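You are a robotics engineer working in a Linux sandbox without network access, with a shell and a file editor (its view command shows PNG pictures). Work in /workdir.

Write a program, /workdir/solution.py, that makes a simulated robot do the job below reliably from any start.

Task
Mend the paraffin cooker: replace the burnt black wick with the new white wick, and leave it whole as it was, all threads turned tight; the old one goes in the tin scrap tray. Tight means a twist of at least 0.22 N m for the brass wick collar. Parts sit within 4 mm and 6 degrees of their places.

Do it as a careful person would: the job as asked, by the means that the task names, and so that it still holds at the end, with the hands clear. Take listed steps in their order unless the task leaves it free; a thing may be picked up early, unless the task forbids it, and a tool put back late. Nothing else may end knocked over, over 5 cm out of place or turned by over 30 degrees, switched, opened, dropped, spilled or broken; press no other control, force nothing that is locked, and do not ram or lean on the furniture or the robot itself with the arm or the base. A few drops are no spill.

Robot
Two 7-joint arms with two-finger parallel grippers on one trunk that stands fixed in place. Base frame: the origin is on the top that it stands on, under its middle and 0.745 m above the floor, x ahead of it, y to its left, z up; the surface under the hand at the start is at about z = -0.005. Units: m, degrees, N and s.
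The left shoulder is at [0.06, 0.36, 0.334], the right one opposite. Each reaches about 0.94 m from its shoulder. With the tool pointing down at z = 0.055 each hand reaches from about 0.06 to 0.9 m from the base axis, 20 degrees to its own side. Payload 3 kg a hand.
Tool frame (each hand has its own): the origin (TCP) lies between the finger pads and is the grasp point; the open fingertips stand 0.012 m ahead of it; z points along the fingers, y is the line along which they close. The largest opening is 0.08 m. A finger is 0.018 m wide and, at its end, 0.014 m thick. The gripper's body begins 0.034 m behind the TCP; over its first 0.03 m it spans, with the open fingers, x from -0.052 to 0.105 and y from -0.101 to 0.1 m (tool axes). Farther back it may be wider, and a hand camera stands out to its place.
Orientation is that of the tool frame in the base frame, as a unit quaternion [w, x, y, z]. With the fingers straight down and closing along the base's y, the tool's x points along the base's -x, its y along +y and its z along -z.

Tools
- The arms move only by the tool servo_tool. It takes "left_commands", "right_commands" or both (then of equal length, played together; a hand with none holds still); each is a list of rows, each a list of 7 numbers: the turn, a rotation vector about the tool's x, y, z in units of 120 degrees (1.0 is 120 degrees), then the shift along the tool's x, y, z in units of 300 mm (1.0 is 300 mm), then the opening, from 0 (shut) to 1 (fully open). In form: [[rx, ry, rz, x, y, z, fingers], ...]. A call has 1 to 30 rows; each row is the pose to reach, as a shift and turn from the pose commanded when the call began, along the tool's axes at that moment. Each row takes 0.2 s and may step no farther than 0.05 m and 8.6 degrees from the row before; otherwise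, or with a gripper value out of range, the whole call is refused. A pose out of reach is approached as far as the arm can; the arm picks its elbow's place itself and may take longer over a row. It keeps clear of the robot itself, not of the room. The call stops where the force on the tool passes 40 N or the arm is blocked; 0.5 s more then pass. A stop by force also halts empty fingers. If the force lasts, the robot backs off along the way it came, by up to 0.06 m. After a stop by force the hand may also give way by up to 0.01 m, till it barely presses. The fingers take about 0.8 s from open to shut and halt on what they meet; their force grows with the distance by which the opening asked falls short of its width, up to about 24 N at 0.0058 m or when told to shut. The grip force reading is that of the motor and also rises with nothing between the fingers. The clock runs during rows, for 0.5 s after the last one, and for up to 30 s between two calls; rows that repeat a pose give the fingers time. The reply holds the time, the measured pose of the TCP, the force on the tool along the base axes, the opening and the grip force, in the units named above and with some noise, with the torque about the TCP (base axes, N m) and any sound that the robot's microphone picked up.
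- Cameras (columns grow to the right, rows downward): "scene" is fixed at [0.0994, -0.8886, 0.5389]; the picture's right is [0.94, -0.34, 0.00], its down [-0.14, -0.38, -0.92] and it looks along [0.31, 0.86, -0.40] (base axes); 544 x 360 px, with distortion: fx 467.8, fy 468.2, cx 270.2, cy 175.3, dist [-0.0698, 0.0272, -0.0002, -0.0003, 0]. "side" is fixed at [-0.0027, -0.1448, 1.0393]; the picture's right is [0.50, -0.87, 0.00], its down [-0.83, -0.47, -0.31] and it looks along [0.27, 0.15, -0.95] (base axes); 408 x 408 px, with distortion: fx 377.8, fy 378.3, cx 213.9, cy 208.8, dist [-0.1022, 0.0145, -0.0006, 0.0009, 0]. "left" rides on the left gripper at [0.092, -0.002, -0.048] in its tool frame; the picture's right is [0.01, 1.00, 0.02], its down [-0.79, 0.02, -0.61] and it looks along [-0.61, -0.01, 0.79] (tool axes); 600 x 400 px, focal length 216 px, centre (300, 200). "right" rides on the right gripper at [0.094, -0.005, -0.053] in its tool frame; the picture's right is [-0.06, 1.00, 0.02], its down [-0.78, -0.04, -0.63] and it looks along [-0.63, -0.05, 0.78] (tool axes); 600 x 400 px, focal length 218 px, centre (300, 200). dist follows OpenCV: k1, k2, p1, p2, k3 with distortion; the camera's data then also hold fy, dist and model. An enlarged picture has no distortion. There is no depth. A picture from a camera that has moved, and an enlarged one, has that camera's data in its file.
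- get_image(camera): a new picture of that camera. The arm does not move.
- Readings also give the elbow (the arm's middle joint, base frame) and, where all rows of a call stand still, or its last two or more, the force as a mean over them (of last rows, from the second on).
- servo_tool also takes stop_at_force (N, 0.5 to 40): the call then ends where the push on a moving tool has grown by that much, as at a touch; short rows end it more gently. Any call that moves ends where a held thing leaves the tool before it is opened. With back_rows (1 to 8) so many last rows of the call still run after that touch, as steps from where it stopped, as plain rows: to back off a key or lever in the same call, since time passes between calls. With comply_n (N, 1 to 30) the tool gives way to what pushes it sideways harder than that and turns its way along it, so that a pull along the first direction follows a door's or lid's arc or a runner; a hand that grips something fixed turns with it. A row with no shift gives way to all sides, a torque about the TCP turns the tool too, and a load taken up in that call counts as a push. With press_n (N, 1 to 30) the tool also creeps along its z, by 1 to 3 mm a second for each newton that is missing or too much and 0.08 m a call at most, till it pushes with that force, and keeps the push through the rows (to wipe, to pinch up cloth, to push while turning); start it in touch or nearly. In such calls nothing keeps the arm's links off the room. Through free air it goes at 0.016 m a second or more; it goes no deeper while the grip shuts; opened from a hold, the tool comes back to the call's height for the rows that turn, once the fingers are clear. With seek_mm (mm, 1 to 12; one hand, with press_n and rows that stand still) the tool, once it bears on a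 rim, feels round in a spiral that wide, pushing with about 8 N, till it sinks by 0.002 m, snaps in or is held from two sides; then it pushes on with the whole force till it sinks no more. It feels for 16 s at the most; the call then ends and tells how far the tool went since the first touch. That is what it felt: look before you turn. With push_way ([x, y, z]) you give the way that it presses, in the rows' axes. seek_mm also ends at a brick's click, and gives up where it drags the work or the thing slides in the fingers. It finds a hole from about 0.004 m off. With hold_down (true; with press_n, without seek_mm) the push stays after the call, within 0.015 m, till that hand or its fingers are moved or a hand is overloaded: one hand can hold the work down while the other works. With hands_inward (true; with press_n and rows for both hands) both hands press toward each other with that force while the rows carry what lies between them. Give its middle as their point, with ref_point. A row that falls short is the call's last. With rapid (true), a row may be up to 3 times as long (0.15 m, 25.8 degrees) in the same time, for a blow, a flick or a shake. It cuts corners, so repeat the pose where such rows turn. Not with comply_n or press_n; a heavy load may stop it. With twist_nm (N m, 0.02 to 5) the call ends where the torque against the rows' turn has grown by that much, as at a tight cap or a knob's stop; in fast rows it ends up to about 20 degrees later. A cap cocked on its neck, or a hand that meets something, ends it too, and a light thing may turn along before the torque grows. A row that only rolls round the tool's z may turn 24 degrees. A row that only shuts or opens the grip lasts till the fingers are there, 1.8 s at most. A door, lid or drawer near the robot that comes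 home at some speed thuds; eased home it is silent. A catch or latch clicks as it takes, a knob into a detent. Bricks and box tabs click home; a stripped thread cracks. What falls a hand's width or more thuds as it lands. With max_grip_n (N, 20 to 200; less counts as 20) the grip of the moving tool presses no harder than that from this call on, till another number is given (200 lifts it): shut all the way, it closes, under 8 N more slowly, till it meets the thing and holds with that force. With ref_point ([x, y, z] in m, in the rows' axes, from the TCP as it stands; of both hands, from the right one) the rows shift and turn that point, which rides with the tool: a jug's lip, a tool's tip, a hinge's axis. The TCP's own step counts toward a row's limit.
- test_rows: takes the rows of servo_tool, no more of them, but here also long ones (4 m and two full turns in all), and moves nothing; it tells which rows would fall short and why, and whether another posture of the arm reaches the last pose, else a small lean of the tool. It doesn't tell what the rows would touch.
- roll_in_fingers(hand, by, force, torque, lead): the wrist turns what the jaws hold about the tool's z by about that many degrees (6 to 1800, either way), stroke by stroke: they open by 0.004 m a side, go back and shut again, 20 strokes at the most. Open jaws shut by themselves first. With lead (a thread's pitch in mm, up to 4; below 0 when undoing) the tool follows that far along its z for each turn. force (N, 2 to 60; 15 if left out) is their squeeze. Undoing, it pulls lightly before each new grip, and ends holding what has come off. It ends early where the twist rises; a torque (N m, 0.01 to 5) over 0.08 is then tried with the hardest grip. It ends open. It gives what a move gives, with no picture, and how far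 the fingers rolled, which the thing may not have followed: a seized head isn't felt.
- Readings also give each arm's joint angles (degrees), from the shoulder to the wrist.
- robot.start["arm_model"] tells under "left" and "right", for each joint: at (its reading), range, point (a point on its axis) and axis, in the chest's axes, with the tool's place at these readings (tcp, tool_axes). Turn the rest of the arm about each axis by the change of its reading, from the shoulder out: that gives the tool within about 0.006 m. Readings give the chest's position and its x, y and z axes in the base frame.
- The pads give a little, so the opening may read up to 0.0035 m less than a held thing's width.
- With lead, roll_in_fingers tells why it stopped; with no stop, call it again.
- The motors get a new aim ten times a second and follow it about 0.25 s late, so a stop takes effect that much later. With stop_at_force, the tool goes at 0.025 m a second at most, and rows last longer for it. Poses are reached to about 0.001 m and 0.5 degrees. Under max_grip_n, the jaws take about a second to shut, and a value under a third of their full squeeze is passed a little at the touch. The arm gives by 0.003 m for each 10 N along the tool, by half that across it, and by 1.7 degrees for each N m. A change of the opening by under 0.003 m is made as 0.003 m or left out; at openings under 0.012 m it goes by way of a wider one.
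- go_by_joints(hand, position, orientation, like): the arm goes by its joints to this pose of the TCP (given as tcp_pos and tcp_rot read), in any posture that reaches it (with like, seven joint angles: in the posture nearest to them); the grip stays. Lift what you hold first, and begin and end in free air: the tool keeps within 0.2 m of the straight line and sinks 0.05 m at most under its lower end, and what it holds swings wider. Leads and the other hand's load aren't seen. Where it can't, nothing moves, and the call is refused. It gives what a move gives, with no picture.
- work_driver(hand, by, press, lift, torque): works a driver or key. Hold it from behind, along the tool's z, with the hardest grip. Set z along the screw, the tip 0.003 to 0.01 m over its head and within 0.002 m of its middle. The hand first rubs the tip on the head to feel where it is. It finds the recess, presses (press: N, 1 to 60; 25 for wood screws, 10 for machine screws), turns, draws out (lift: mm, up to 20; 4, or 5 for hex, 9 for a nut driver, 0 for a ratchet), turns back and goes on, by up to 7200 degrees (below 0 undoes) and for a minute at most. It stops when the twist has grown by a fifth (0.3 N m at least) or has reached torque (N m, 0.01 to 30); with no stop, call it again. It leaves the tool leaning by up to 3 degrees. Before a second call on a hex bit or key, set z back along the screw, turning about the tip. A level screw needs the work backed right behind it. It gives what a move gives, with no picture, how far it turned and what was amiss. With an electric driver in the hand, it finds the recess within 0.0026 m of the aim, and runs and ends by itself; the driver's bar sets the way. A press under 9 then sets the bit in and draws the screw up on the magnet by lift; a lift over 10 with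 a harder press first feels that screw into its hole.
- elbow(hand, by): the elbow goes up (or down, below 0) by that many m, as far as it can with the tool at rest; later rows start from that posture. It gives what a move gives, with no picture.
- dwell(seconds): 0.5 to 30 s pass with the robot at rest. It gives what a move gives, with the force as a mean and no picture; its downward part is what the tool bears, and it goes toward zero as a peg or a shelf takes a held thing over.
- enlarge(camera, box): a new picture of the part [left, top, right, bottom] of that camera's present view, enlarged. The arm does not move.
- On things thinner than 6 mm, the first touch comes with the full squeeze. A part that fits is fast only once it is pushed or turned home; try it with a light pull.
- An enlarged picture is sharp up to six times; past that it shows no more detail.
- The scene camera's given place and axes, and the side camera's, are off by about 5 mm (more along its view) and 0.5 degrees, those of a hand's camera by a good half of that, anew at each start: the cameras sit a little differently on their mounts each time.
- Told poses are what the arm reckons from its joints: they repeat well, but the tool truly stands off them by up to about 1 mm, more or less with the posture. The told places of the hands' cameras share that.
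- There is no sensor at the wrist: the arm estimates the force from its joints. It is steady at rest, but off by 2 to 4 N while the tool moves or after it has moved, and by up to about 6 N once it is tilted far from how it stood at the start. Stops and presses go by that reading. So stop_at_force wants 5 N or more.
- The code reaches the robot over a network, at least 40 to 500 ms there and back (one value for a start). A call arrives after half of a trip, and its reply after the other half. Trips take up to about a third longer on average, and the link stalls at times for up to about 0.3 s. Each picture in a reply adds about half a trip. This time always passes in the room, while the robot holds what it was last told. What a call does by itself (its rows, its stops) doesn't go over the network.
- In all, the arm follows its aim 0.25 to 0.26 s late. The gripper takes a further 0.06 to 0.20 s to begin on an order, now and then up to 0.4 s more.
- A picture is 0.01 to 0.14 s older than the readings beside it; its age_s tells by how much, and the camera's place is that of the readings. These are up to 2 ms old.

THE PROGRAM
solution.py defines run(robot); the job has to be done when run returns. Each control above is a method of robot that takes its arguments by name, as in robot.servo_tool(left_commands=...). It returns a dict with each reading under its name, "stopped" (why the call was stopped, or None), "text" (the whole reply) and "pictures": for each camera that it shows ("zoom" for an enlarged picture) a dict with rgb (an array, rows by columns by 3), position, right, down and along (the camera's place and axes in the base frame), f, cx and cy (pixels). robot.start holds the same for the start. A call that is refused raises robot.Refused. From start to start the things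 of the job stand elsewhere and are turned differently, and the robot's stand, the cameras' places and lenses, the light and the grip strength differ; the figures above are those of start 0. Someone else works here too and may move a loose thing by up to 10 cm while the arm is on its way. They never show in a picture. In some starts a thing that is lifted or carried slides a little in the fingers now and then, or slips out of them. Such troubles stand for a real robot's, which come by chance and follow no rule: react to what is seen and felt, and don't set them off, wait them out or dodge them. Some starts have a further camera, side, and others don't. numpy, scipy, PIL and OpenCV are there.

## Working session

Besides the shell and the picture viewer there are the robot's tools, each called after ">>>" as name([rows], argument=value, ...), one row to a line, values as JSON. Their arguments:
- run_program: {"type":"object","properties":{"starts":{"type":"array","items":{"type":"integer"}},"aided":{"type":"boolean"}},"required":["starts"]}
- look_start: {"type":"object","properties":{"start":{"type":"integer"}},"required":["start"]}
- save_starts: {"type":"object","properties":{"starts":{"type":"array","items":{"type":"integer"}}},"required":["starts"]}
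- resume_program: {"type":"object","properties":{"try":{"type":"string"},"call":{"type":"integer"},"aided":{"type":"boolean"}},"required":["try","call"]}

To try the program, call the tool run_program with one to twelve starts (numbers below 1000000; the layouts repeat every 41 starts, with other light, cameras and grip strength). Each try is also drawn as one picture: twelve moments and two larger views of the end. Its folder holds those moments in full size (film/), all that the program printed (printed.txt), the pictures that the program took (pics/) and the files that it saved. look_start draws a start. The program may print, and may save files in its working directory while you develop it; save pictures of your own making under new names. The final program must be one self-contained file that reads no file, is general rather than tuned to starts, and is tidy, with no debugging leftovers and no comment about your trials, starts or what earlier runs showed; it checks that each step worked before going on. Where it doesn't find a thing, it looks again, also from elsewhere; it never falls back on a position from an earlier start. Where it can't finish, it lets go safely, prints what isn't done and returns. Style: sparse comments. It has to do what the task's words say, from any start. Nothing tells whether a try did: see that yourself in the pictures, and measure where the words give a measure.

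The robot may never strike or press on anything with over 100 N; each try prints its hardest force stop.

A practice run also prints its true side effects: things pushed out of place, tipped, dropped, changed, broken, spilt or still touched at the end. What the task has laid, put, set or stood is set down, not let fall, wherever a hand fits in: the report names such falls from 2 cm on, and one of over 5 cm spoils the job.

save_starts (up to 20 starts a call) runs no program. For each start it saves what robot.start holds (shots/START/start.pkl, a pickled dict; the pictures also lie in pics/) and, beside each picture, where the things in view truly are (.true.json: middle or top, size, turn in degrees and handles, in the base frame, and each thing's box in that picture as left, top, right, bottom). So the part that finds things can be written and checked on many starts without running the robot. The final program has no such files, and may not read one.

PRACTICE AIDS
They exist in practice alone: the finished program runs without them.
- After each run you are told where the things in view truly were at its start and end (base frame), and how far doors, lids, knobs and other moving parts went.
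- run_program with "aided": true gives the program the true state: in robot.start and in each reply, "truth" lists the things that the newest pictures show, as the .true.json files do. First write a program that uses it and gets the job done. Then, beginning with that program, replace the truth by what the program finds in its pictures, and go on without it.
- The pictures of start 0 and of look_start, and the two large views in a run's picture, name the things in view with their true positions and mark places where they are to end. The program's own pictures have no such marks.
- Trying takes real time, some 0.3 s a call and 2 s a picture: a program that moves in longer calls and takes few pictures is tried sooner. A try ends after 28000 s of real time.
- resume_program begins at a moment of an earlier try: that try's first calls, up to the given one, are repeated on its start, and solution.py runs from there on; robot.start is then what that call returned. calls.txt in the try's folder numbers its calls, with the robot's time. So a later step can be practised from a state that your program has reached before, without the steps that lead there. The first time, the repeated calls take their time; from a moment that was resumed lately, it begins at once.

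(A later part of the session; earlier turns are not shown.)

```bash
cd /workdir && cat src/c_vision.py src/d_arm.py
```

```text
# ---------------------------------------------------------------- vision

def sample(image, uv):
    """Bilinear values at picture points of any shape; zero outside."""
    flat = np.clip(uv.reshape(-1, 2) - 0.5, -9, 9999).astype(np.float32)
    n = len(flat)
    flat = np.pad(flat, ((0, -n % 1024 + 1024 * (n == 0)), (0, 0))).reshape(-1, 1024, 2)
    values = cv2.remap(image, flat, None, cv2.INTER_LINEAR)
    return values.reshape(-1, *image.shape[2:])[:n].reshape(uv.shape[:-1] + image.shape[2:])


class View:
    """A hand camera's picture. fix, shared with the arm, shifts and turns the camera about the TCP."""

    def __init__(self, picture, hand, fix):
        self.rgb = picture["rgb"]
        self.f, self.centre = picture["f"], np.array([picture["cx"], picture["cy"]])
        told = np.eye(4)
        told[:3] = np.stack([picture[k] for k in ("right", "down", "along", "position")], 1)
        self.hand, self.fix, self.mount = hand, fix, inv(hand.pose) @ told
        self.tone = np.log(cv2.GaussianBlur(self.rgb.astype(np.float32), (0, 0), 1.0) + 25)
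        self.grain = float(np.median(norm(np.gradient(self.tone, axis=1)))) + 0.001
        self.fields, self.mask = {}, np.ones(self.rgb.shape[:2], np.float32)

    @property
    def pose(self):
        return self.hand.pose @ shift(*self.fix[:3]) @ turn(self.fix[3:]) @ self.mount

    @property
    def eye(self):
        return self.pose[:3, 3]

    def project(self, points):
        q = apply(inv(self.pose), points)
        return self.centre + self.f * q[..., :2] / np.maximum(q[..., 2:], 1e-3)

    def rays(self, uv):
        q = (uv - self.centre) / self.f
        return unit(np.concatenate([q, np.ones_like(q[..., :1])], -1) @ self.pose[:3, :3].T)

    def pixels(self, length, point):
        return self.f * length / max(apply(inv(self.pose), point)[2], 0.03)

    def shows(self, points, others=()):
        uv = self.project(points)
        seen = np.all((uv > 3) & (uv < np.array(self.rgb.shape[1::-1]) - 3), -1)
        for body in others:
            seen[seen] = ~body.hides(points[seen], self.eye)
        return seen

    def uncovered(self, others=(), level=0.0):
        """At a quarter of the picture's size: 1 where the table's plane would show."""
        rows, columns = self.rgb.shape[:2]
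        rays = self.rays(grid(np.arange(2, rows, 4), np.arange(2, columns, 4))[:, ::-1])
        points = self.eye + rays * (level - self.eye[2]) / np.minimum(rays[:, 2:], -0.1)
        mask = self.shows(points, (self.hand, *others)).reshape(len(range(2, rows, 4)), -1)
        return ndimage.binary_erosion(mask).astype(np.float32)

    def open(self):
        return self.uncovered()

    def outline(self, body, others=(), framed=True):
        """The body's visible edge points (its own axes) and their normals in the picture."""
        edges = body.shape.outline(body.local(self.eye))
        points = body.world(edges[:, :3])
        covers = () if body.shape is PADS else (body, self.hand, *others)
        edges = edges[self.shows(points, covers) if framed else ~body.hides(points, self.eye)]
        return edges, self.normals(body.world(edges[:, :3]), body.world(edges[:, :3] + edges[:, 3:]))[1]

    def without(self, bodies):
        """The same picture with the edges of known things wiped out."""
        view = copy.copy(self)
        view.fields, view.mask = {}, self.mask.copy()
        for body in bodies:
            edges = self.outline(body, bodies)[0]
            ends = [self.project(body.world(edges[:, :3] + s * edges[:, 3:])).astype(int).tolist() for s in (-3, 3)]
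            for a, b in zip(*ends):
                cv2.line(view.mask, a, b, 0, int(np.clip(self.pixels(0.002, body.middle), 3, 7)))
        return view

    def normals(self, points, onward):
        uv = self.project(points)
        along = unit(self.project(onward) - uv)
        return uv, along[..., ::-1] * [-1, 1]

    def field(self, blur):
        """Edge direction as a doubled angle, of length near 1 on a clear edge."""
        level = int(np.clip(np.round(2 * np.log2(max(blur, 0.7))), -1, 8))
        if level not in self.fields:
            sigma = 2 ** (level / 2)
            gy, gx = np.gradient(self.tone, axis=(0, 1))
            xx, yy, xy = (gx * gx).sum(2), (gy * gy).sum(2), (gx * gy).sum(2)
            field = np.dstack([xx - yy, 2 * xy]) * (self.mask / (xx + yy + (4 * self.grain) ** 2))[..., None]
            field = cv2.GaussianBlur(field, (0, 0), sigma) * np.hypot(1, sigma / 1.6)
            self.fields[level] = (field / np.maximum(norm(field), 1)[..., None]).astype(np.float32)
        return self.fields[level]

    def agreement(self, uv, normals, blur):
        field = sample(self.field(blur), uv)
        nx, ny = normals[..., 0], normals[..., 1]
        return field[..., 0] * (nx * nx - ny * ny) + field[..., 1] * 2 * nx * ny

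    def edges_near(self, uv, normals, reach):
        """The likeliest edge along each normal, and how far to trust it."""
        steps = np.arange(-np.ceil(2 * reach) - 2, np.ceil(2 * reach) + 3)
        line = uv[:, None] + steps[:, None] * normals[:, None]
        along = normals[:, None, ::-1] * [-1, 1]
        profile = sum(sample(self.tone, line + k * along) for k in (-2, 0, 2)) / 3
        slope = norm(profile[:, 2:] - profile[:, :-2]) / 2
        slope[np.any(profile[..., 0] < 3, 1)] = 0
        a, b, c = slope[:, :-2], slope[:, 1:-1], slope[:, 2:]
        clear = b ** 2 / (b ** 2 + (3 * self.grain) ** 2)
        worth = (b > a) * (b >= c) * clear * np.sqrt(b) * np.exp(-0.5 * (steps[2:-2] / reach) ** 2)
        i, k = np.arange(len(uv)), worth.argmax(1)
        a, b, c = a[i, k], b[i, k], c[i, k]
        offset = steps[2:-2][k] + np.clip(0.5 * (c - a) / np.maximum(2 * b - a - c, 1e-6), -0.5, 0.5)
        return uv + offset[:, None] * normals, clear[i, k] * (worth[i, k] > 0)


def pair_edges(view, bodies, others, reach):
    """Per body: model points, normals, the picture's edge points and their weights."""
    pairs = []
    for body in bodies:
        edges, normals = view.outline(body, [b for b in (*bodies, *others) if b is not body])
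        points = body.world(edges[:, :3])
        width = max(view.pixels(reach, points.mean(0)), 1.2) if len(points) else 1.2
        pairs.append((edges[:, :3], normals, *view.edges_near(view.project(points), normals, width), width))
    return pairs


def solve(views, build, x, spread, pairs, rounds=3):
    """Robust least squares on paired edges; spread is the prior width of each parameter about 0."""
    def misses(x):
        bodies = build(x)
        return np.concatenate([((view.project(body.world(p[0])) - p[2]) * p[1]).sum(1)
                               for view, row in zip(views, pairs) for body, p in zip(bodies, row)])

    trust = np.concatenate([p[3] for row in pairs for p in row])
    width = np.concatenate([np.full(len(p[3]), p[4] / 2) for row in pairs for p in row])
    for _ in range(rounds):
        r = misses(x)
        J = np.stack([(misses(x + d * 1e-3) - r) * 1e3 for d in np.diag(spread)], 1)
        w = trust / (1 + (r / width) ** 2) / (4 * width) ** 2
        x = x - spread * np.linalg.solve(J.T @ (w[:, None] * J) + np.eye(len(x)), J.T @ (w * r) + x / spread)
    build(x)
    return x


def refine(views, build, spread, others=(), reaches=(0.0015, 0.001, 0.0006, 0.0005), x=None):
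    """Adjust the parameters of build(x), a list of bodies, till their edges lie on the pictures'."""
    spread = np.array(spread, float)
    x = np.zeros(len(spread)) if x is None else x
    for reach in reaches:
        bodies = build(x)
        x = solve(views, build, x, spread, [pair_edges(v, bodies, others, reach) for v in views])
    return x


def match(views, body, others=(), tolerance=0.0004):
    """The share of the body's visible outline that the pictures bear out."""
    values, tolerance = [], 0.002 if body.shape is TRAY else tolerance
    for view in views:
        edges, normals = view.outline(body, others)
        points = body.world(edges[:, :3])
        if len(points):
            values.append(view.agreement(view.project(points), normals, view.pixels(tolerance, points.mean(0))))
    return float(np.concatenate(values).sum() / (sum(map(len, values)) + 5)) if values else 0.0


def match_moves(views, body, moves, tolerance, others=(), most=160):
    """match() for many small rigid moves of the body at once."""
    total, count = np.zeros(len(moves)), 5
    for view in views:
        edges, _ = view.outline(body, others)
        if not len(edges):
            continue
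        edges = edges[np.linspace(0, len(edges) - 1, min(most, len(edges))).astype(int)]
        ends = np.stack([body.world(edges[:, :3]), body.world(edges[:, :3] + edges[:, 3:])])
        blur = view.pixels(tolerance, ends[0].mean(0))
        for i in range(0, len(moves), 2000):
            moved = place(moves[i:i + 2000], ends[:, None])
            total[i:i + 2000] += view.agreement(*view.normals(*moved), blur).sum(1)
        count += len(edges)
    return total / count


def best_move(views, body, moves, tolerance, others=()):
    return body.at(moves[match_moves(views, body, moves, tolerance, others).argmax()] @ body.pose)


def slide(views, body, reaches, others=(), axes=np.eye(3), finest=0.0012):
    """The body shifted along the axes, within reaches, to where it matches best."""
    reaches = np.array(reaches, float)
    while reaches.max() > finest:
        step = np.clip(reaches.max() / 8, 0.0007, 0.005)
        body = best_move(views, body, shifts(grid(*[span(r, step) for r in reaches]) @ axes), 0.6 * step, others)
        reaches = np.minimum(reaches, 1.5 * step)
    return body


def swivel(views, body, reach, others=(), step=1.5):
    """The body turned about its own axis to where it matches best."""
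    sectors = span(max(reach - 15, 0), 30)
    moves = body.pose @ turns("z", span(min(reach, 15), step)) @ inv(body.pose)
    tries = [best_move(views, body.at(body.pose @ rot("z", a)), moves, 0.001, others) for a in sectors]
    return max(tries, key=lambda b: match(views, b, others, 0.001))


def fit(views, body, spread, others=(), frame=None, **options):
    """The body with its pose refined; spread bounds the shifts and turns along the frame's axes."""
    frame = shift(*body.middle) if frame is None else frame

    def build(x):
        return [body.at(frame @ shift(*x[:3]) @ turn(x[3:]) @ inv(frame) @ body.pose)]

    return build(refine(views, build, np.maximum(spread, 1e-7), others, **options))[0]


# ---------------------------------------------------------------- arms

def facing(yaw, pitch=0.0):
    """Fingers down with the camera looking toward yaw; pitch raises the camera's side."""
    return rot("z", yaw) @ rot("y", 180 + pitch)


def eased(length):
    """Shares of a way of so many full-speed rows, starting and ending gently."""
    for n in itertools.count(1):
        speeds = np.minimum(np.minimum(np.arange(n), np.arange(n)[::-1]) * 0.4 + 0.2, 1)
        if speeds.sum() >= length:
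            return np.cumsum(speeds) / speeds.sum()


class Arm:
    UPPER, FORE, CROOK, WRIST, HAND = 0.3266, 0.3928, 0.2116, 0.088, 0.207
    GIVE = 0.0003  # metres a newton, along the tool

    def __init__(self, robot, side, readings):
        self.robot, self.side, self.readings = robot, side, readings
        model = readings["arm_model"][side]
        self.shoulder = np.add(readings["chest position"], model["point"][0])
        self.sense = np.sign(model["axis"][0][2])
        self.mid_roll = np.mean(model["range"][6]) * np.sign(np.dot(model["axis"][6], model["tool_axes"][2]))
        self.aim, self.opening, self.fix = self.pose, WIDE, np.zeros(6)
        self.lens = self.call("get_image", camera=side)["pictures"][side]
        self.mount = self.view(self.lens).mount

    def call(self, name, **arguments):
        try:
            reply = getattr(self.robot, name)(**arguments)
        except self.robot.Refused as refusal:
            note('REFUSED', refusal)  #dev
            raise Again from refusal
        self.readings.update(reply)
        return reply

    def reading(self, name):
        return np.array(self.readings[f"{self.side}_{name}"], float)

    @property
    def pose(self):
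        T = shift(*self.reading("tcp_pos"))
        T[:3, :3] = Rotation.from_quat(np.roll(self.reading("tcp_rot"), -1)).as_matrix()
        return T

    @property
    def width(self):
        return float(self.reading("width"))

    @property
    def yaw(self):
        return self.polar(self.pose)[3]

    def posture(self, T):
        """Elbow, wrist, the last joint's roll and the slack in reach (m) at tool poses T."""
        z = T[..., :3, 2]
        flange = T[..., :3, 3] - self.HAND * z - self.shoulder
        hinge = unit(np.cross(UP, flange))
        for _ in range(5):
            out = unit(np.cross(z, hinge))
            wrist = flange - self.WRIST * out
            far, level = norm(wrist), unit(wrist * [1, 1, 0])
            fold = np.clip((self.UPPER ** 2 + far ** 2 - self.FORE ** 2) / (2 * self.UPPER * far), -1, 1)
            rise = (np.arcsin(wrist[..., 2] / far) + np.arccos(fold))[..., None]
            elbow = self.UPPER * (level * np.cos(rise) + UP * np.sin(rise))
            side, line = np.cross(UP, level), unit(wrist - elbow)
            fore = line * np.cos(self.CROOK) + np.cross(side, line) * np.sin(self.CROOK)
            hinge = unit(np.cross(fore, z) + 1e-6 * side)
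            hinge *= np.sign(dot(hinge, side))[..., None]
        bend = np.degrees(np.arctan2(dot(np.cross(fore, z), side), dot(fore, z)))
        roll = wrap(np.degrees(np.arctan2(dot(T[..., :3, 1], out), -dot(T[..., :3, 0], out))) - self.mid_roll)
        slack = np.min([far - 0.225, 0.7 - far, (bend - 4) / 400, (150 - bend) / 400,
                        (152 - abs(roll)) / 1000, level[..., 0] + 0.5], 0)
        return elbow + self.shoulder, wrist + self.shoulder, roll, slack

    def links(self, poses):
        """Centres and radii of balls that cover the forearm, which bulges to its left, and the wrist."""
        elbow, wrist = self.posture(poses)[:2]
        flange, along = place(poses, np.outer([-0.13, -0.23, -self.HAND], UP)), poses[:, :3, 2]
        fore = np.linspace(elbow, wrist, 5, axis=1)
        bulge = fore[:, 3:] + 0.05 * unit(np.cross(flange[:, 2] - wrist, along))[:, None]
        return np.concatenate([fore, bulge, flange[:, :2]], 1), np.array([0.085] * 7 + [0.055, 0.06])

    def polar(self, T):
        """Radius and bearing from the shoulder, height, unwound yaw and the tool's lean."""
        p = T[:3, 3] - self.shoulder
        upright = T @ rot("y", 180)
        yaw = bearing([upright[0, 0] + upright[1, 1], upright[1, 0] - upright[0, 1]])
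        near = bearing(p) - self.posture(T)[2] - self.mid_roll
        return np.array([norm(p[:2]), bearing(p), p[2], near + wrap(yaw - near),
                         *turn_of(inv(facing(yaw)) @ T)[:2]])

    def between(self, a, b, shares, bulge=0.0):
        """Poses on the way from a to b, swinging round the shoulder."""
        qa, qb, poses = self.polar(a), self.polar(b), []
        for t in shares:
            r, angle, z, yaw, *lean = qa + t * (qb - qa)
            place = self.shoulder + (r + bulge * np.sin(np.pi * t)) * way(angle) + z * UP
            poses.append(shift(*place) @ facing(yaw) @ turn([*lean, 0]))
        return np.array(poses)

    def bodies(self, T):
        joints = 1000 * np.array([self.shoulder, *self.posture(T)[:2], *apply(T, np.outer([-0.22, -0.12], UP))])
        x, y, z = joints[0]
        links = Shape([(0, 135, z - 75, z + 70, x, y)], rods=list(zip(joints, joints[1:], (100, 90, 70, 55))), pace=9)
        return [Body(links), Body(HAND, T), Body(PADS, T)]

    def send(self, steps, **options):
        """Play rows of turns (degrees) and shifts (m). Returns why it stopped, if it did."""
        rows = [[*map(float, np.r_[s[:3] / 120, s[3:] / 0.3]), float(self.opening / WIDE)] for s in steps]
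        stopped = self.call("servo_tool", **{f"{self.side}_commands": rows}, **options)["stopped"]
        miss = inv(self.pose) @ self.aim @ shift(*steps[-1][3:]) @ turn(steps[-1][:3])
        share = 0 if stopped or apart(miss, np.eye(4)) > 0.003 else 0.6
        self.aim = self.pose @ shift(*share * miss[:3, 3]) @ turn(share * turn_of(miss))
        if self.opening == 0 and (self.width < 0.001 or "left the tool" in (stopped or "")):
            raise Lost
        return stopped

    def play(self, poses, **options):
        steps = inv(self.aim) @ poses
        stopped = self.send(np.hstack([turn_of(steps), steps[:, :3, 3]]), **options)
        return stopped or ("out of reach" if apart(self.pose, poses[-1]) > 0.008 else None)

    def move(self, goal, pace=0.036, bulge=0.0, rows=None, **options):
        """Go to goal at pace metres a row. Returns why it stopped, if it did.

        With rows, the way is through free air: after so many the elbow is set right, and a stop is backed away from.
        """
        start = self.aim
        if apart(self.pose, goal) < (0.003 if rows else 0.001):
            return None
        probe = self.between(start, goal, np.linspace(0, 1, 13), bulge)
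        steps = inv(probe[:-1]) @ probe[1:]
        length = 12 * max(norm(steps[:, :3, 3]).max() / pace, norm(turn_of(steps)).max() / 7.6)
        legs = int(length // (rows or 27)) + 1
        for leg in range(legs):
            poses = self.between(start, goal, (leg + eased(length / legs)) / legs, bulge)
            stopped = self.play(poses, **options)
            if stopped and rows:
                self.move(poses[max(np.argmin([apart(self.pose, T) for T in poses]) - 3, 0)], pace)
            if rows and length > 3:
                self.square_up()
            if stopped:
                return stopped

    def raise_elbow(self):
        if self.posture(self.pose)[0][2] - self.reading("elbow")[2] > 0.008:
            self.call("elbow", hand=self.side, by=0.3)

    def square_up(self):
        """The elbow drifts aside as the hand turns; bring it back to where posture() has it."""
        self.raise_elbow()
        like = self.reading("joint angles")
        if abs(like[2]) > 12:
            like[0], like[2] = self.sense * self.polar(self.pose)[1], 0
            with contextlib.suppress(Again):
                self.call("go_by_joints", hand=self.side, position=self.reading("tcp_pos").tolist(),
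                          orientation=self.reading("tcp_rot").tolist(), like=like.tolist())
            self.aim = self.pose

    def roll(self, degrees, pace, rise=0.0, push=0.0, **options):
        """Turn clockwise about the fingers' axis at pace degrees a row, bearing down with push newtons."""
        shares = np.linspace(0, 1, int(abs(degrees) / pace) + 2)[1:]
        steps = np.outer(np.r_[0, 0, shares, 1, 1] if push else shares, [0, 0, degrees, 0, 0, -rise])
        steps[:-1, 5] += push * self.GIVE
        stopped = self.send(steps, **options)
        if stopped and push:
            self.ease()
        return stopped

    def ease(self):
        """Stop bearing down."""
        self.play(shift(z=max(self.reading("ft_force")[2], 0) * self.GIVE) @ self.aim[None])

    def feel_way_in(self):
        self.send(np.zeros((4, 6)), press_n=7, seek_mm=3, push_way=(-self.aim[2, :3]).tolist())
        self.ease()

    def jaws(self, opening):
        self.opening = min(opening, WIDE)
        if self.send(np.zeros((1, 6))):
            self.send(np.zeros((1, 6)))

    def view(self, picture):
        return View(picture, Body(hand_shape(self.width), self.pose), self.fix)

    def look(self, points=None):
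        """A picture, enlarged to frame the points."""
        if points is not None:
            size = np.array(self.lens["rgb"].shape[1::-1])
            q = apply(inv(self.pose @ self.mount), points)
            uv = [self.lens["cx"], self.lens["cy"]] + self.lens["f"] * q[:, :2] / np.maximum(q[:, 2:], 0.01)
            lo, hi = np.clip(uv.min(0) - 12, 0, size), np.clip(uv.max(0) + 12, 0, size)
            extent = size * max(((hi - lo) / size).max(), 0.2)
            if extent[0] < 0.95 * size[0]:
                lo = np.clip((lo + hi - extent) / 2, 0, size - extent)
                box = [int(v) for v in (*lo, *(lo + extent))]
                return self.view(self.call("enlarge", camera=self.side, box=box)["pictures"]["zoom"])
        return self.view(self.call("get_image", camera=self.side)["pictures"][self.side])
```

```bash
cd /workdir && cat src/e_find.py src/f_plan.py
```

```text
# ---------------------------------------------------------------- finding things

def find_cooker(views):
    """Where green surrounds orange, roughly."""
    spots = shifts(grid(np.arange(0, 0.8, 0.008), np.arange(-0.8, 0.8, 0.008), [TOP]))
    around = way(np.arange(0, 360, 20))
    score = 0
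    for view in views:
        green = view.tone[..., 1] - view.tone[..., 0]
        deck, casing, table = (sample(green, view.project(place(spots, r * around + z * UP))).mean(1)
                               for r, z in ((0.078, 0.052), (0.03, 0.11), (0.14, 0)))
        score = score + np.maximum(np.minimum(deck - casing, deck - table), 0)
    return spots[score.argmax()]


def in_line(view, body, aside, deep):
    """The body shifted to where this one picture has it, whatever the camera's error."""
    ray = unit(body.middle - view.eye)
    across = unit(np.cross(ray, view.pose[:3, 1]))
    body = slide([view], body, (aside, aside, deep / 3), axes=np.array([across, np.cross(ray, across), 3 * ray]))
    return fit([view], body, [0.004] * 3 + [0.5] * 3)


def pad_offset(views):
    """Where one camera's pictures have the open fingers, in the tool's axes."""
    views = [copy.copy(view) for view in views]
    for view in views:
        view.hand = view.hand.at(np.eye(4))
    pads = slide(views, Body(PADS), (0.009, 0.009, 0.007), axes=(views[0].pose[:3, :3] * [1, 1, 2]).T)
    return fit(views, pads, [0.003] * 3 + [0] * 3, reaches=(0.001, 0.0005, 0.0003)).pose[:3, 3]


def calibrate(views, cooker, aside, deep):
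    """The cooker's place and size together with each camera's error, from several sides."""
    fixes = list({id(view.fix): view.fix for view in views}.values())
    for fix in fixes:
        fix[:3] -= pad_offset([view for view in views if view.fix is fix])
    by_pads = np.array(fixes) * [1, 1, 1, 0, 0, 0]
    pairs = [[(*pair[:4], 12) for pair in pair_edges(v, [in_line(v, cooker, aside, deep)], (), 0.001)]
             for v in views]

    def build(x):
        for fix, value in zip(fixes, by_pads + x[5:].reshape(-1, 6)):
            fix[:] = value
        pose = shift(x[0], x[1], TOP + x[2] - cooker.pose[2, 3]) @ cooker.pose @ rot("z", x[3])
        return [Body(cooker.shape, pose, cooker.scale + x[4])]

    spread = np.array([0.02, 0.02, 0.008, 3, 0.08] + ([0.0005] * 3 + [0.3] * 3) * len(fixes))
    x = solve(views, build, np.zeros(len(spread)), 10 * spread, pairs, 5)
    return build(refine(views, build, spread, x=x, reaches=(0.001, 0.0006)))[0]


def scan(views, body, ways, spots, tolerance, others):
    """The body set down on each spot at whichever of the turns matches best, and how well that does."""
    laid, own = body.laid(ways), body.at(np.eye(4))
    scores, shown = np.zeros((len(ways), len(spots))), np.full(len(spots), 0.5)
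    tiles = np.unique(np.round(spots / 0.14), axis=0, return_inverse=True)[1].ravel()
    for view in views:
        seen = view.shows(spots + own.middle, (view.hand, *others)) | view.shows(spots + 2 * own.middle, (view.hand, *others))
        shown += seen
        for tile in np.unique(tiles[seen]):
            some = np.flatnonzero(seen & (tiles == tile))
            centre = spots[some].mean(0)
            for row, pose in zip(scores, laid):
                there = body.at(shift(*centre) @ pose)
                edges, normals = view.outline(there, framed=False)
                few = np.linspace(0, len(edges) - 1, 64).astype(int)
                uv = view.project(there.world(edges[few, :3]) + (spots[some] - centre)[:, None])
                row[some] += view.agreement(uv, normals[few], view.pixels(tolerance, centre)).mean(1)
    return shifts(spots) @ laid[scores.argmax(0)], scores.max(0) / shown


def tipped(tilts):
    """Turns that tip an upright thing by these angles, to all sides."""
    return np.array([rot("z", yaw) @ rot("x", a) for a in tilts
                     for yaw in np.linspace(0, 360, 1 + int(30 * way(a)[1]), endpoint=False)])


def peaks(spots, scores, count, apart_by):
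    best, scores = [], scores.copy()
    while len(best) < count and scores.max(initial=0) > 0:
        best.append(scores.argmax())
        scores[norm(spots - spots[best[-1]]) < apart_by] = 0
    return best


def likelier(views, kept, found, others):
    """The place found by search only if it is clearly the better one, and the more so the farther off."""
    doubt = 0.03 + min(8 * apart(kept.pose, found.pose), 0.17)
    return found if match(views, found, others) > match(views, kept, others) + doubt else kept


def on_level(views, body, reach, others, give=0.0):
    """The body moved on its level, within reach, to where the pictures have it."""
    found = slide(views, body, (reach, reach, 0), others)
    lying = abs(body.pose[2, 2]) < 0.99
    if body.folds and not lying:
        found = swivel(views, found, 12, others)
    kept, found = (fit(views, b, (0.002, 0.002, give, 0, 0, lying or bool(body.folds)), others) for b in (body, found))
    return likelier(views, kept, found, others)


def anyhow(views, body, others):
    """The body moved and turned freely, also end for end, to where the pictures have it nearby."""
    tries, step = [], 0.06 * body.radius
    leans = np.array([turn([a, b, 0]) for a, b in grid(span(10, 5), span(10, 5))])
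    nudges = (shifts(grid(*[span(2 * step, step)] * 3))[:, None] @ leans).reshape(-1, 4, 4)
    centre = body.at(np.eye(4)).middle
    for flip in (0, 180):
        found = slide(views, body.at(body.pose @ about(centre, rot("x", flip))), [6 * step] * 3, others, finest=3 * step)
        for tolerance in (step, 0.6 * step):
            found = best_move(views, found, found.pose @ about(centre, nudges) @ inv(found.pose), tolerance, others)
            if body.folds:
                found = swivel(views, found, 180 / body.folds, others)
            found = fit(views, found, (0.003, 0.003, 0.003, 4, 4, bool(body.folds)), others, found.pose @ shift(*centre))
        tries.append(found)
    return max(tries, key=lambda found: match(views, found, others) + 0.01 * found.pose[2, 2])


def stretch(views, body, others, spread):
    """Refine the place, turn and size of something that stands on the table."""
    def build(x):
        return [Body(body.shape, shift(*x[:2]) @ body.pose @ rot("z", x[2]), body.scale + x[3], body.folds)]

    return build(refine(views, build, (0.01, 0.01, 4, spread), others, (0.006, 0.004, 0.003, 0.002)))[0]


def find_leaflet(views, near, others):
    tries = []
    for yaw, size in itertools.product(np.arange(-130, -49, 5), (0.94, 1.0, 1.06)):
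        body = Body(LEAFLET, shift(*near) @ rot("z", yaw) @ shift(0, 0.25, 0.002), size)
        edges = LEAFLET.edges[::4]
        offsets = grid(span(0.3, 0.012), span(0.17, 0.008), [0]) @ body.pose[:3, :3].T
        score = 0
        for view in views:
            points = body.world(edges[:, :3]) + offsets[:, None]
            uv, normals = view.normals(points, points + edges[:, 3:] @ body.pose[:3, :3].T / 1000)
            score = score + (view.agreement(uv, normals, 2.8) * sample(view.open, uv / 4)).mean(1)
        tries.append((score.max(), body.at(shift(*offsets[score.argmax()]) @ body.pose)))
    tries = [stretch(views, body, others, 0.05) for _, body in sorted(tries, key=lambda t: -t[0])[:5]]
    return max(tries, key=lambda body: match(views, body, others, 0.002))


def find_table(views, inside, others):
    """The table's right, far and left edges as (outward normal, distance), round the points inside."""
    centre, along = inside.mean(0), span(0.4, 0.02)
    masks = [view.uncovered(others, centre[2]) for view in views]
    best = -1, None
    for yaw in span(24, 0.75):
        total, edges = 0, []
        for normal in way(yaw + span(90, 90)):
            side = np.cross(UP, normal)
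            out = ((inside - centre) @ normal).max() + np.arange(0.005, 0.6, 0.004)
            points = centre + out[:, None, None] * normal + along[:, None] * side
            votes, seen = 0, 25
            for view, mask in zip(views, masks):
                uv, normals = view.normals(points, points + side / 1000)
                weight = sample(mask, uv / 4)
                votes, seen = votes + (view.agreement(uv, normals, 1.4) * weight).sum(1), seen + weight.sum(1)
            score = votes / seen
            first = np.argmax(score >= min(0.6 * score.max(), 0.3))
            total += score[first:first + 4].max()
            edges.append((normal, centre @ normal + out[first]))
        best = max(best, (total, edges), key=lambda t: t[0])
    return best[1]


# ---------------------------------------------------------------- planning

class Bench:
    """What stands where, and how the arms get about among it."""

    def __init__(self, arms):
        self.arms, self.arm = arms, arms[-1]
        self.parts = cooker_parts()
        self.stand, self.spreader, self.casing, _, _, self.collar, self.burnt, self.wick = self.parts
        self.wick.seated = False
        self.tank, self.fittings, self.tray = Body(TANK), Body(FITTINGS), Body(TRAY, shift(z=-1), folds=2)
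        self.leaflet, self.edges, self.shunned, self.missing, self.booked = None, [], [], [], {}
        self.load, self.grip, self.heading, self.caution = None, None, None, 1

    @property
    def level(self):
        return self.tank.pose[2, 3]

    @property
    def built(self):
        return [self.tank, self.fittings] + [part for part in self.parts if part.seated]

    def seat(self, part):
        return self.tank.pose @ shift(z=part.metres(part.seat)) @ rot("z", part.yaw)

    def move_cooker(self, pose):
        """Its height is the measure of the table's, so the loose things follow in that."""
        change, rise, built = pose @ inv(self.tank.pose), shift(z=pose[2, 3] - self.level), self.built
        for body in (self.tank, self.fittings, self.tray, *self.parts):
            body.pose = (change if body in built else rise) @ body.pose

    def whole(self, body):
        """A thing with all that is fixed to it, and what may hide it."""
        members = self.built if body is self.tank else [body]
        return joined(*members) if body is self.tank else body, self.covers(*members)

    def put(self, body, found):
        if body is self.tank:
            self.move_cooker(found.pose)
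        body.pose, body.scale = found.pose, found.scale

    def aboard(self, part):
        return bool(norm(self.tank.local(part.middle)[:2]) < 45)

    def covers(self, *but):
        """What may hide a thing from a camera."""
        bodies = [self.tank, self.fittings, *self.parts, self.tray, self.leaflet, Body(MOUNTS)]
        return [body for body in bodies if body not in but]

    def obstacles(self, but=None):
        """Bodies, each with the berth to give it."""
        return ([(part.solid, 0.002 if part.seated else 0.008) for part in self.parts if part is not but]
                + [(body, 0.002) for body in (self.tank, self.fittings, self.tray) if body is not but]
                + [(self.leaflet, 0.015), (Body(MOUNTS), 0.008)])

    def inside(self, points, beyond=(0, 0, 0)):
        return np.min([distance + extra - points @ normal for (normal, distance), extra in zip(self.edges, beyond)], 0)

    def room(self, arm, poses, opening, but=None, grip=None):
        """How far the arm keeps from all but one part, up to 0.03 m; with a grip, it carries that part."""
        cloud = hand_points(opening)
        if grip is not None:
            cloud = np.vstack([cloud, but.at(inv(grip)).skin])
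        points = place(poses, cloud)
        links, girth = arm.links(poses)
        bodies = self.obstacles(but) + [(body, 0.02) for other in self.arms if other is not arm for body in other.idle]
        gaps = [self.inside(points, OVERHANG), (self.inside(links, OVERHANG) - girth) / 2,
                3 * (points[..., 2] - self.level), links[..., 2] - self.level - girth]
        for body, berth in bodies:
            berth *= self.caution
            gaps += [body.gap(points, berth + 0.03) - berth, body.gap(links, 0.15) - girth - berth]
        return np.min([gap.min(1) for gap in gaps], 0)

    def route(self, arm, start, goal, part=None, grip=None):
        """Legs (pose, bulge) that lead from start to goal over and round the things."""
        ends, hand = np.array([start, goal]), (part.opening if part else WIDE, part, grip)
        at_ends, slack = self.room(arm, ends, *hand) - 0.001, min(arm.posture(ends)[3].min(), 0)
        if at_ends[1] < -0.01:
            return None

        @functools.lru_cache(maxsize=None)
        def margin(leg, height, bulge):
            """The least room on a leg, leaving out what can't be helped near the ends."""
            a, b = (start, raised(start, height), raised(goal, height), goal)[leg:leg + 2]
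            length = abs(arm.polar(a) - arm.polar(b)) @ [1, 0.009, 1, 0.002, 0.002, 0.002] + abs(bulge)
            poses = arm.between(a, b, np.linspace(0, 1, int(length / 0.025) + 2), bulge)
            if arm.posture(poses)[3].min() < slack - 0.008:
                return -1
            room = self.room(arm, poses, *hand)
            gone = norm(poses[:, None, :2, 3] - ends[:, :2, 3])
            return room[room < (at_ends + 0.1 * gone).min(1)].min(initial=1)

        ways = itertools.product(np.arange(ends[:, 2, 3].min(), 0.6, 0.025), span(0.15, 0.05), (0.015, 0.007, 0))
        for height, bulge, need in sorted(ways, key=lambda w: w[0] + abs(w[1]) / 2 - 20 * w[2]):
            if min(margin(0, height, 0), margin(2, height, 0)) >= 0 and margin(1, height, bulge) >= need:
                return [(raised(start, height), 0), (raised(goal, height), bulge), (goal, 0)]

    def detour(self, goal):
        """A route for the arm at work, by way of an easy pose if need be."""
        arm, load = self.arm, (self.load, self.grip)
        legs = self.route(arm, arm.pose, goal, *load)
        for reach, share in itertools.product((0.42, 0.32, 0.52), (0.5, 0, 1)):
            if legs is None:
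                _, angle, _, yaw, *_ = arm.polar(arm.pose) * (1 - share) + arm.polar(goal) * share
                via = shift(*arm.shoulder + reach * way(angle) + 0.06 * UP) @ facing(yaw)
                first, second = self.route(arm, arm.pose, via, *load), self.route(arm, via, goal, *load)
                legs = first and second and first + second
        return legs

    def workable(self, arm, part, poses, costs, rise, least=0.0):
        """The tool poses from which the hand can rise straight up, as (cost, index), cheapest first."""
        corners = hand_points(part.opening)[ConvexHull(hand_points(part.opening)).vertices]
        index = np.flatnonzero((poses[:, 2, :3] @ corners.T).min(1) + poses[:, 2, 3] > self.level + 0.0015)
        poses = poses[index]
        slack = np.minimum(arm.posture(poses)[3], arm.posture(shift(z=rise + 0.04) @ poses)[3])
        slack -= np.where((part is self.collar) & (poses[:, 2, 3] > self.level + 0.05), 0.02, 0.004) + least
        costs = costs[index] + 8 * np.maximum(0.025 - slack, 0)
        for shy, T in self.shunned:
            costs += 0.3 * (shy is arm) * np.exp(-norm((poses - T)[:, :2, 3]) / 0.1 - norm((poses - T)[:, :3, 0]))
        order, found = np.array([k for k in np.argsort(costs) if slack[k] > 0]), []
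        for i in range(0, min(len(order), 1500), 24):
            some, room = order[i:i + 24], 1
            for z in (0, rise / 2, rise, rise + 0.04):
                room = np.minimum(room, self.room(arm, shift(z=z) @ poses[some], part.opening, part))
                some, room = some[room > least], room[room > least]
            found = sorted(found + list(zip(costs[some] + 15 * np.maximum(0.015 - room, 0), index[some])))
            while found and found[0][0] <= costs[order[i + 24:1500]].min(initial=np.inf):
                yield found.pop(0)

    def plan(self, part, places, costs, tilts=None):
        """The best arm, grip and goal. The places are poses for the part or, with tilts, spots to set it on."""
        exact, lift = tilts is None, part.rise(self.aboard(part))
        if not len(places):
            return None
        if self.load:
            choices, lifted = [(0, self.arm, self.grip)], part.pose
        else:
            grips, dislike = part.grips()
            lifted = shift(z=lift) @ part.pose
            choices = [(cost + 0.05 * (arm is not self.arm), arm, grips[k]) for arm in self.arms
                       for cost, k in self.workable(arm, part, part.pose @ grips, dislike, lift)]
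        if not exact:
            costs = np.add.outer(costs, [abs(a) / 40 + abs(part.rests - abs(a)).min() / 20 for a in tilts]).ravel()
        best, plan, tried, goals, rise = np.inf, None, set(), places, part.rise(self.aboard(part.at(places[0])))
        for cost, arm, grip in sorted(choices, key=lambda choice: choice[0]):
            kind = (arm, *np.round(inv(grip)[:3, 2:], 3).ravel())
            if cost + costs.min() >= best or (kind in tried and not exact):
                continue
            tried.add(kind)
            if not exact:
                ways = turns("y", tilts) @ rot("z", 90 - bearing(grip[:, 1]))
                goals = (places[:, None] @ part.laid(ways)).reshape(-1, 4, 4)
            some, totals = goals[cost + costs < best - 0.02], (cost + costs)[cost + costs < best - 0.02]
            totals += abs(arm.posture(some @ grip)[2] - arm.posture(lifted @ grip)[2]) / 1500
            ends = self.workable(arm, part, some @ grip, totals, rise, 0 if exact else 0.004)
            for total, k in itertools.islice(ends, 0, 40, 8):
                if total < best and self.route(arm, lifted @ grip, shift(z=rise) @ some[k] @ grip, part, grip):
                    best, plan = total, (arm, grip, some[k])
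                if total >= best:
                    break
        return plan

    def spots(self, step, margin, but=None):
        """Places on the bare table."""
        spots = grid(np.arange(0.02, 0.9, step), np.arange(-0.9, 0.9, step), [self.level])
        spots = spots[self.inside(spots) > margin]
        return spots[np.min([body.gap(spots + 0.012 * UP, 0.2) for body, _ in self.obstacles(but)], 0) > margin]

    def parking(self, part):
        """New places on the table where the part has room round it, and their costs."""
        spots = self.spots(0.04 if part.awkward else 0.025, part.radius + 0.02, part)
        tall, low = 0.13 if part.shape.skin[:, 2].max() > 40 else 0.07, part.awkward or part in self.parts[4:]

        def short(distance, gaps):
            return np.maximum(part.radius + distance - gaps, 0)

        fixed = [body.gap(spots + 0.012 * UP, 0.3) for body in self.covers(*self.parts)]
        costs = 0.3 * norm(spots - part.pose[:3, 3]) + 1.5 * np.maximum(0.22 - spots[:, 0], 0)
        costs += (1.5 + 3.5 * low) * short(0.17, np.min(fixed + [self.inside(spots, (1, 0, 0.05))], 0))
        costs += 8 * short(0.09, np.minimum(self.inside(spots), spots[:, 0]))
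        costs += 20 * short(0.15, norm(spots - self.tank.pose[:3, 3]))
        for other in {self.tray, *self.parts} - {part, *self.built}:
            gaps = norm((spots - other.middle)[:, :2])
            costs += 2 * short(0.13, gaps - other.radius) + 4 * short(0.05, gaps - other.radius)
            costs += 20 * short(tall, gaps) * (other is self.tray or not other.away)
        for other, place in self.booked.items():
            costs += 4 * short(tall + 0.07, norm(spots - place)) * (other is not part and self.burnt.seated)
        costs += sum(norm((spots - place)[:, :2]) < 0.05 for place in part.places)
        return turned(shifts(spots), costs, 24)

    def book(self):
        """Keep good places for the collar and the inner sleeve, which come off last and need the most room."""
        for part in self.parts[:6]:
            part.pose = shift(z=-1)
        for part in self.parts[5:3:-1]:
            part.pose = self.seat(part)
            part.pose = self.choose(part, None)[-1]
            self.booked[part] = part.pose[:3, 3]
        for part in self.parts[:6]:
            part.pose = self.seat(part)

    def goals(self, part, base):
        """Places, costs and tilts for plan()."""
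        if base is self.tank:
            poses, costs = turned(self.seat(part)[None], [0.5 * (part is not self.wick)], part.folds or 24)
            return poses, costs * (np.arange(len(costs)) > 0) * (not part.awkward)
        if base is self.tray:
            spots = grid(span(0.016, 0.016), span(0.008, 0.008), [0.0035])
            tilts = np.r_[part.rests, -part.rests[1]] if part.awkward else [0]
            return *turned(self.tray.pose @ shifts(spots), 10 * norm(spots), 24), tilts
        return *self.parking(part), part.safe_tilts() if tilt(part.pose) > 30 else [0]

    def staging(self, part, base):
        """Poses on the table from which a hand can take the part to its base, found by planning backward."""
        pose, found = part.pose, []
        nearest = min(self.arms, key=lambda arm: norm(arm.shoulder - part.middle))
        for part.awkward in (False, True)[:1 + (tilt(pose) > 30 and part is not self.collar)]:
            places, costs = self.parking(part)
            costs += norm((places[:, :3, 3] - nearest.shoulder)[:, :2]) > 0.72
            part.pose = self.goals(part, base)[0][0]
            for _ in range(4 if part.awkward else 8):
                plan = self.plan(part, places, costs, [part.rests[1], -part.rests[1]] if part.awkward else [0])
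                if not plan:
                    break
                found.append(plan[2])
                costs += 50 * (norm(places[:, :2, 3] - part.at(plan[2]).middle[:2]) < 0.045)
            part.pose = pose
        return turned(np.reshape(found, (-1, 4, 4)), 0.03 * np.arange(len(found)), part.folds or 24)

    def moves(self, part, base):
        """What might be moved where, and by what kind of grip, to bring the part nearer its base; best first."""
        kinds = [part.awkward] if self.load else [False, True]
        for part.awkward in kinds:
            if base and not (part.awkward and part is self.collar):
                yield part, base, self.goals(part, base)
        if base and not self.load:
            goals = self.staging(part, base)
            for part.awkward in kinds:
                yield part, None, goals
        for part.awkward in kinds:
            yield part, None, self.goals(part, None)
        for other in sorted(self.parts[:6], key=lambda other: norm(other.middle - part.middle)):
            if other.away and not self.load and norm(other.middle - part.middle) < other.radius + 0.13:
                other.awkward = False
                yield from [(other, None, self.goals(other, None))] * (len(other.places) < 3)

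    def choose(self, part, base):
        """The first move that a hand can make, with a narrower berth if need be."""
        part.away = False
        for self.caution in (1, 0.2):
            for mover, target, goals in self.moves(part, base):
                plan = self.plan(mover, *goals)
                if plan:
                    return mover, target, *plan
        raise Trouble(f"no hand can move the {part.name}")

    def vantage(self, point, distance, but, seen):
        """A tool pose that shows the point, unlike those it was seen from."""
        arm = self.arm
        poses = np.array([facing(yaw, pitch) for yaw in range(0, 360, 15) for pitch in (0, 18, 36)] * 3)
        extra = np.repeat([0, 0.06, 0.12], len(poses) // 3)
        cameras = poses @ arm.mount
        poses[:, :3, 3] = point - cameras[:, :3, 3] - (distance + extra[:, None]) * cameras[:, :3, 2]
        _, _, roll, slack = arm.posture(poses)
        costs = 3 * extra + abs(roll - arm.posture(arm.pose)[2]) / 1000
        for T in seen:
            costs += np.maximum(80 - norm(turn_of(inv(T) @ poses)), 0) / 100
        for k in np.argsort(costs):
            eye = (poses[k] @ arm.mount)[:3, 3]
            if (slack[k] > 0.025 and not any(body.hides(point[None], eye)[0] for body in self.covers(*but))
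                    and self.room(arm, poses[k:k + 1], WIDE, self.load, self.grip)[0] > 0.015
                    and self.route(arm, arm.pose, poses[k], self.load, self.grip)):
                return poses[k]

    def resting_pose(self, arm):
        angles = np.sign(arm.shoulder[1]) * np.arange(50, -25, -10)
        poses = np.array([shift(*arm.shoulder + 0.3 * way(a) + 0.26 * UP) @ facing(a) for a in angles])
        return poses[np.argmax(np.minimum(self.room(arm, poses, WIDE), 0.01))]

    def swing(self, point):
        """The widest run of yaws through which the hand can turn round the collar."""
        arm, collar = self.arm, self.collar
        yaws = bearing(point - arm.shoulder) - arm.mid_roll + span(120, 10)
        poses = np.array([shift(*point + 0.002 * UP) @ facing(yaw) for yaw in yaws])
        runs, count = ndimage.label((arm.posture(poses)[3] > 0) & (self.room(arm, poses, collar.opening, collar) > 0))
        yaws = max((yaws[runs == k + 1] for k in range(count)), key=len, default=[])
        if len(yaws) < 4:
            raise Trouble("the hand has no room to turn the collar")
        return yaws[max(len(yaws) - 21, 0) // 2:][:21]


def turned(poses, costs, count):
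    """Each pose at so many turns about its axis."""
    poses = poses[:, None] @ turns("z", np.arange(count) * 360 / count)
    return poses.reshape(-1, 4, 4), np.repeat(costs, count).astype(float)
```

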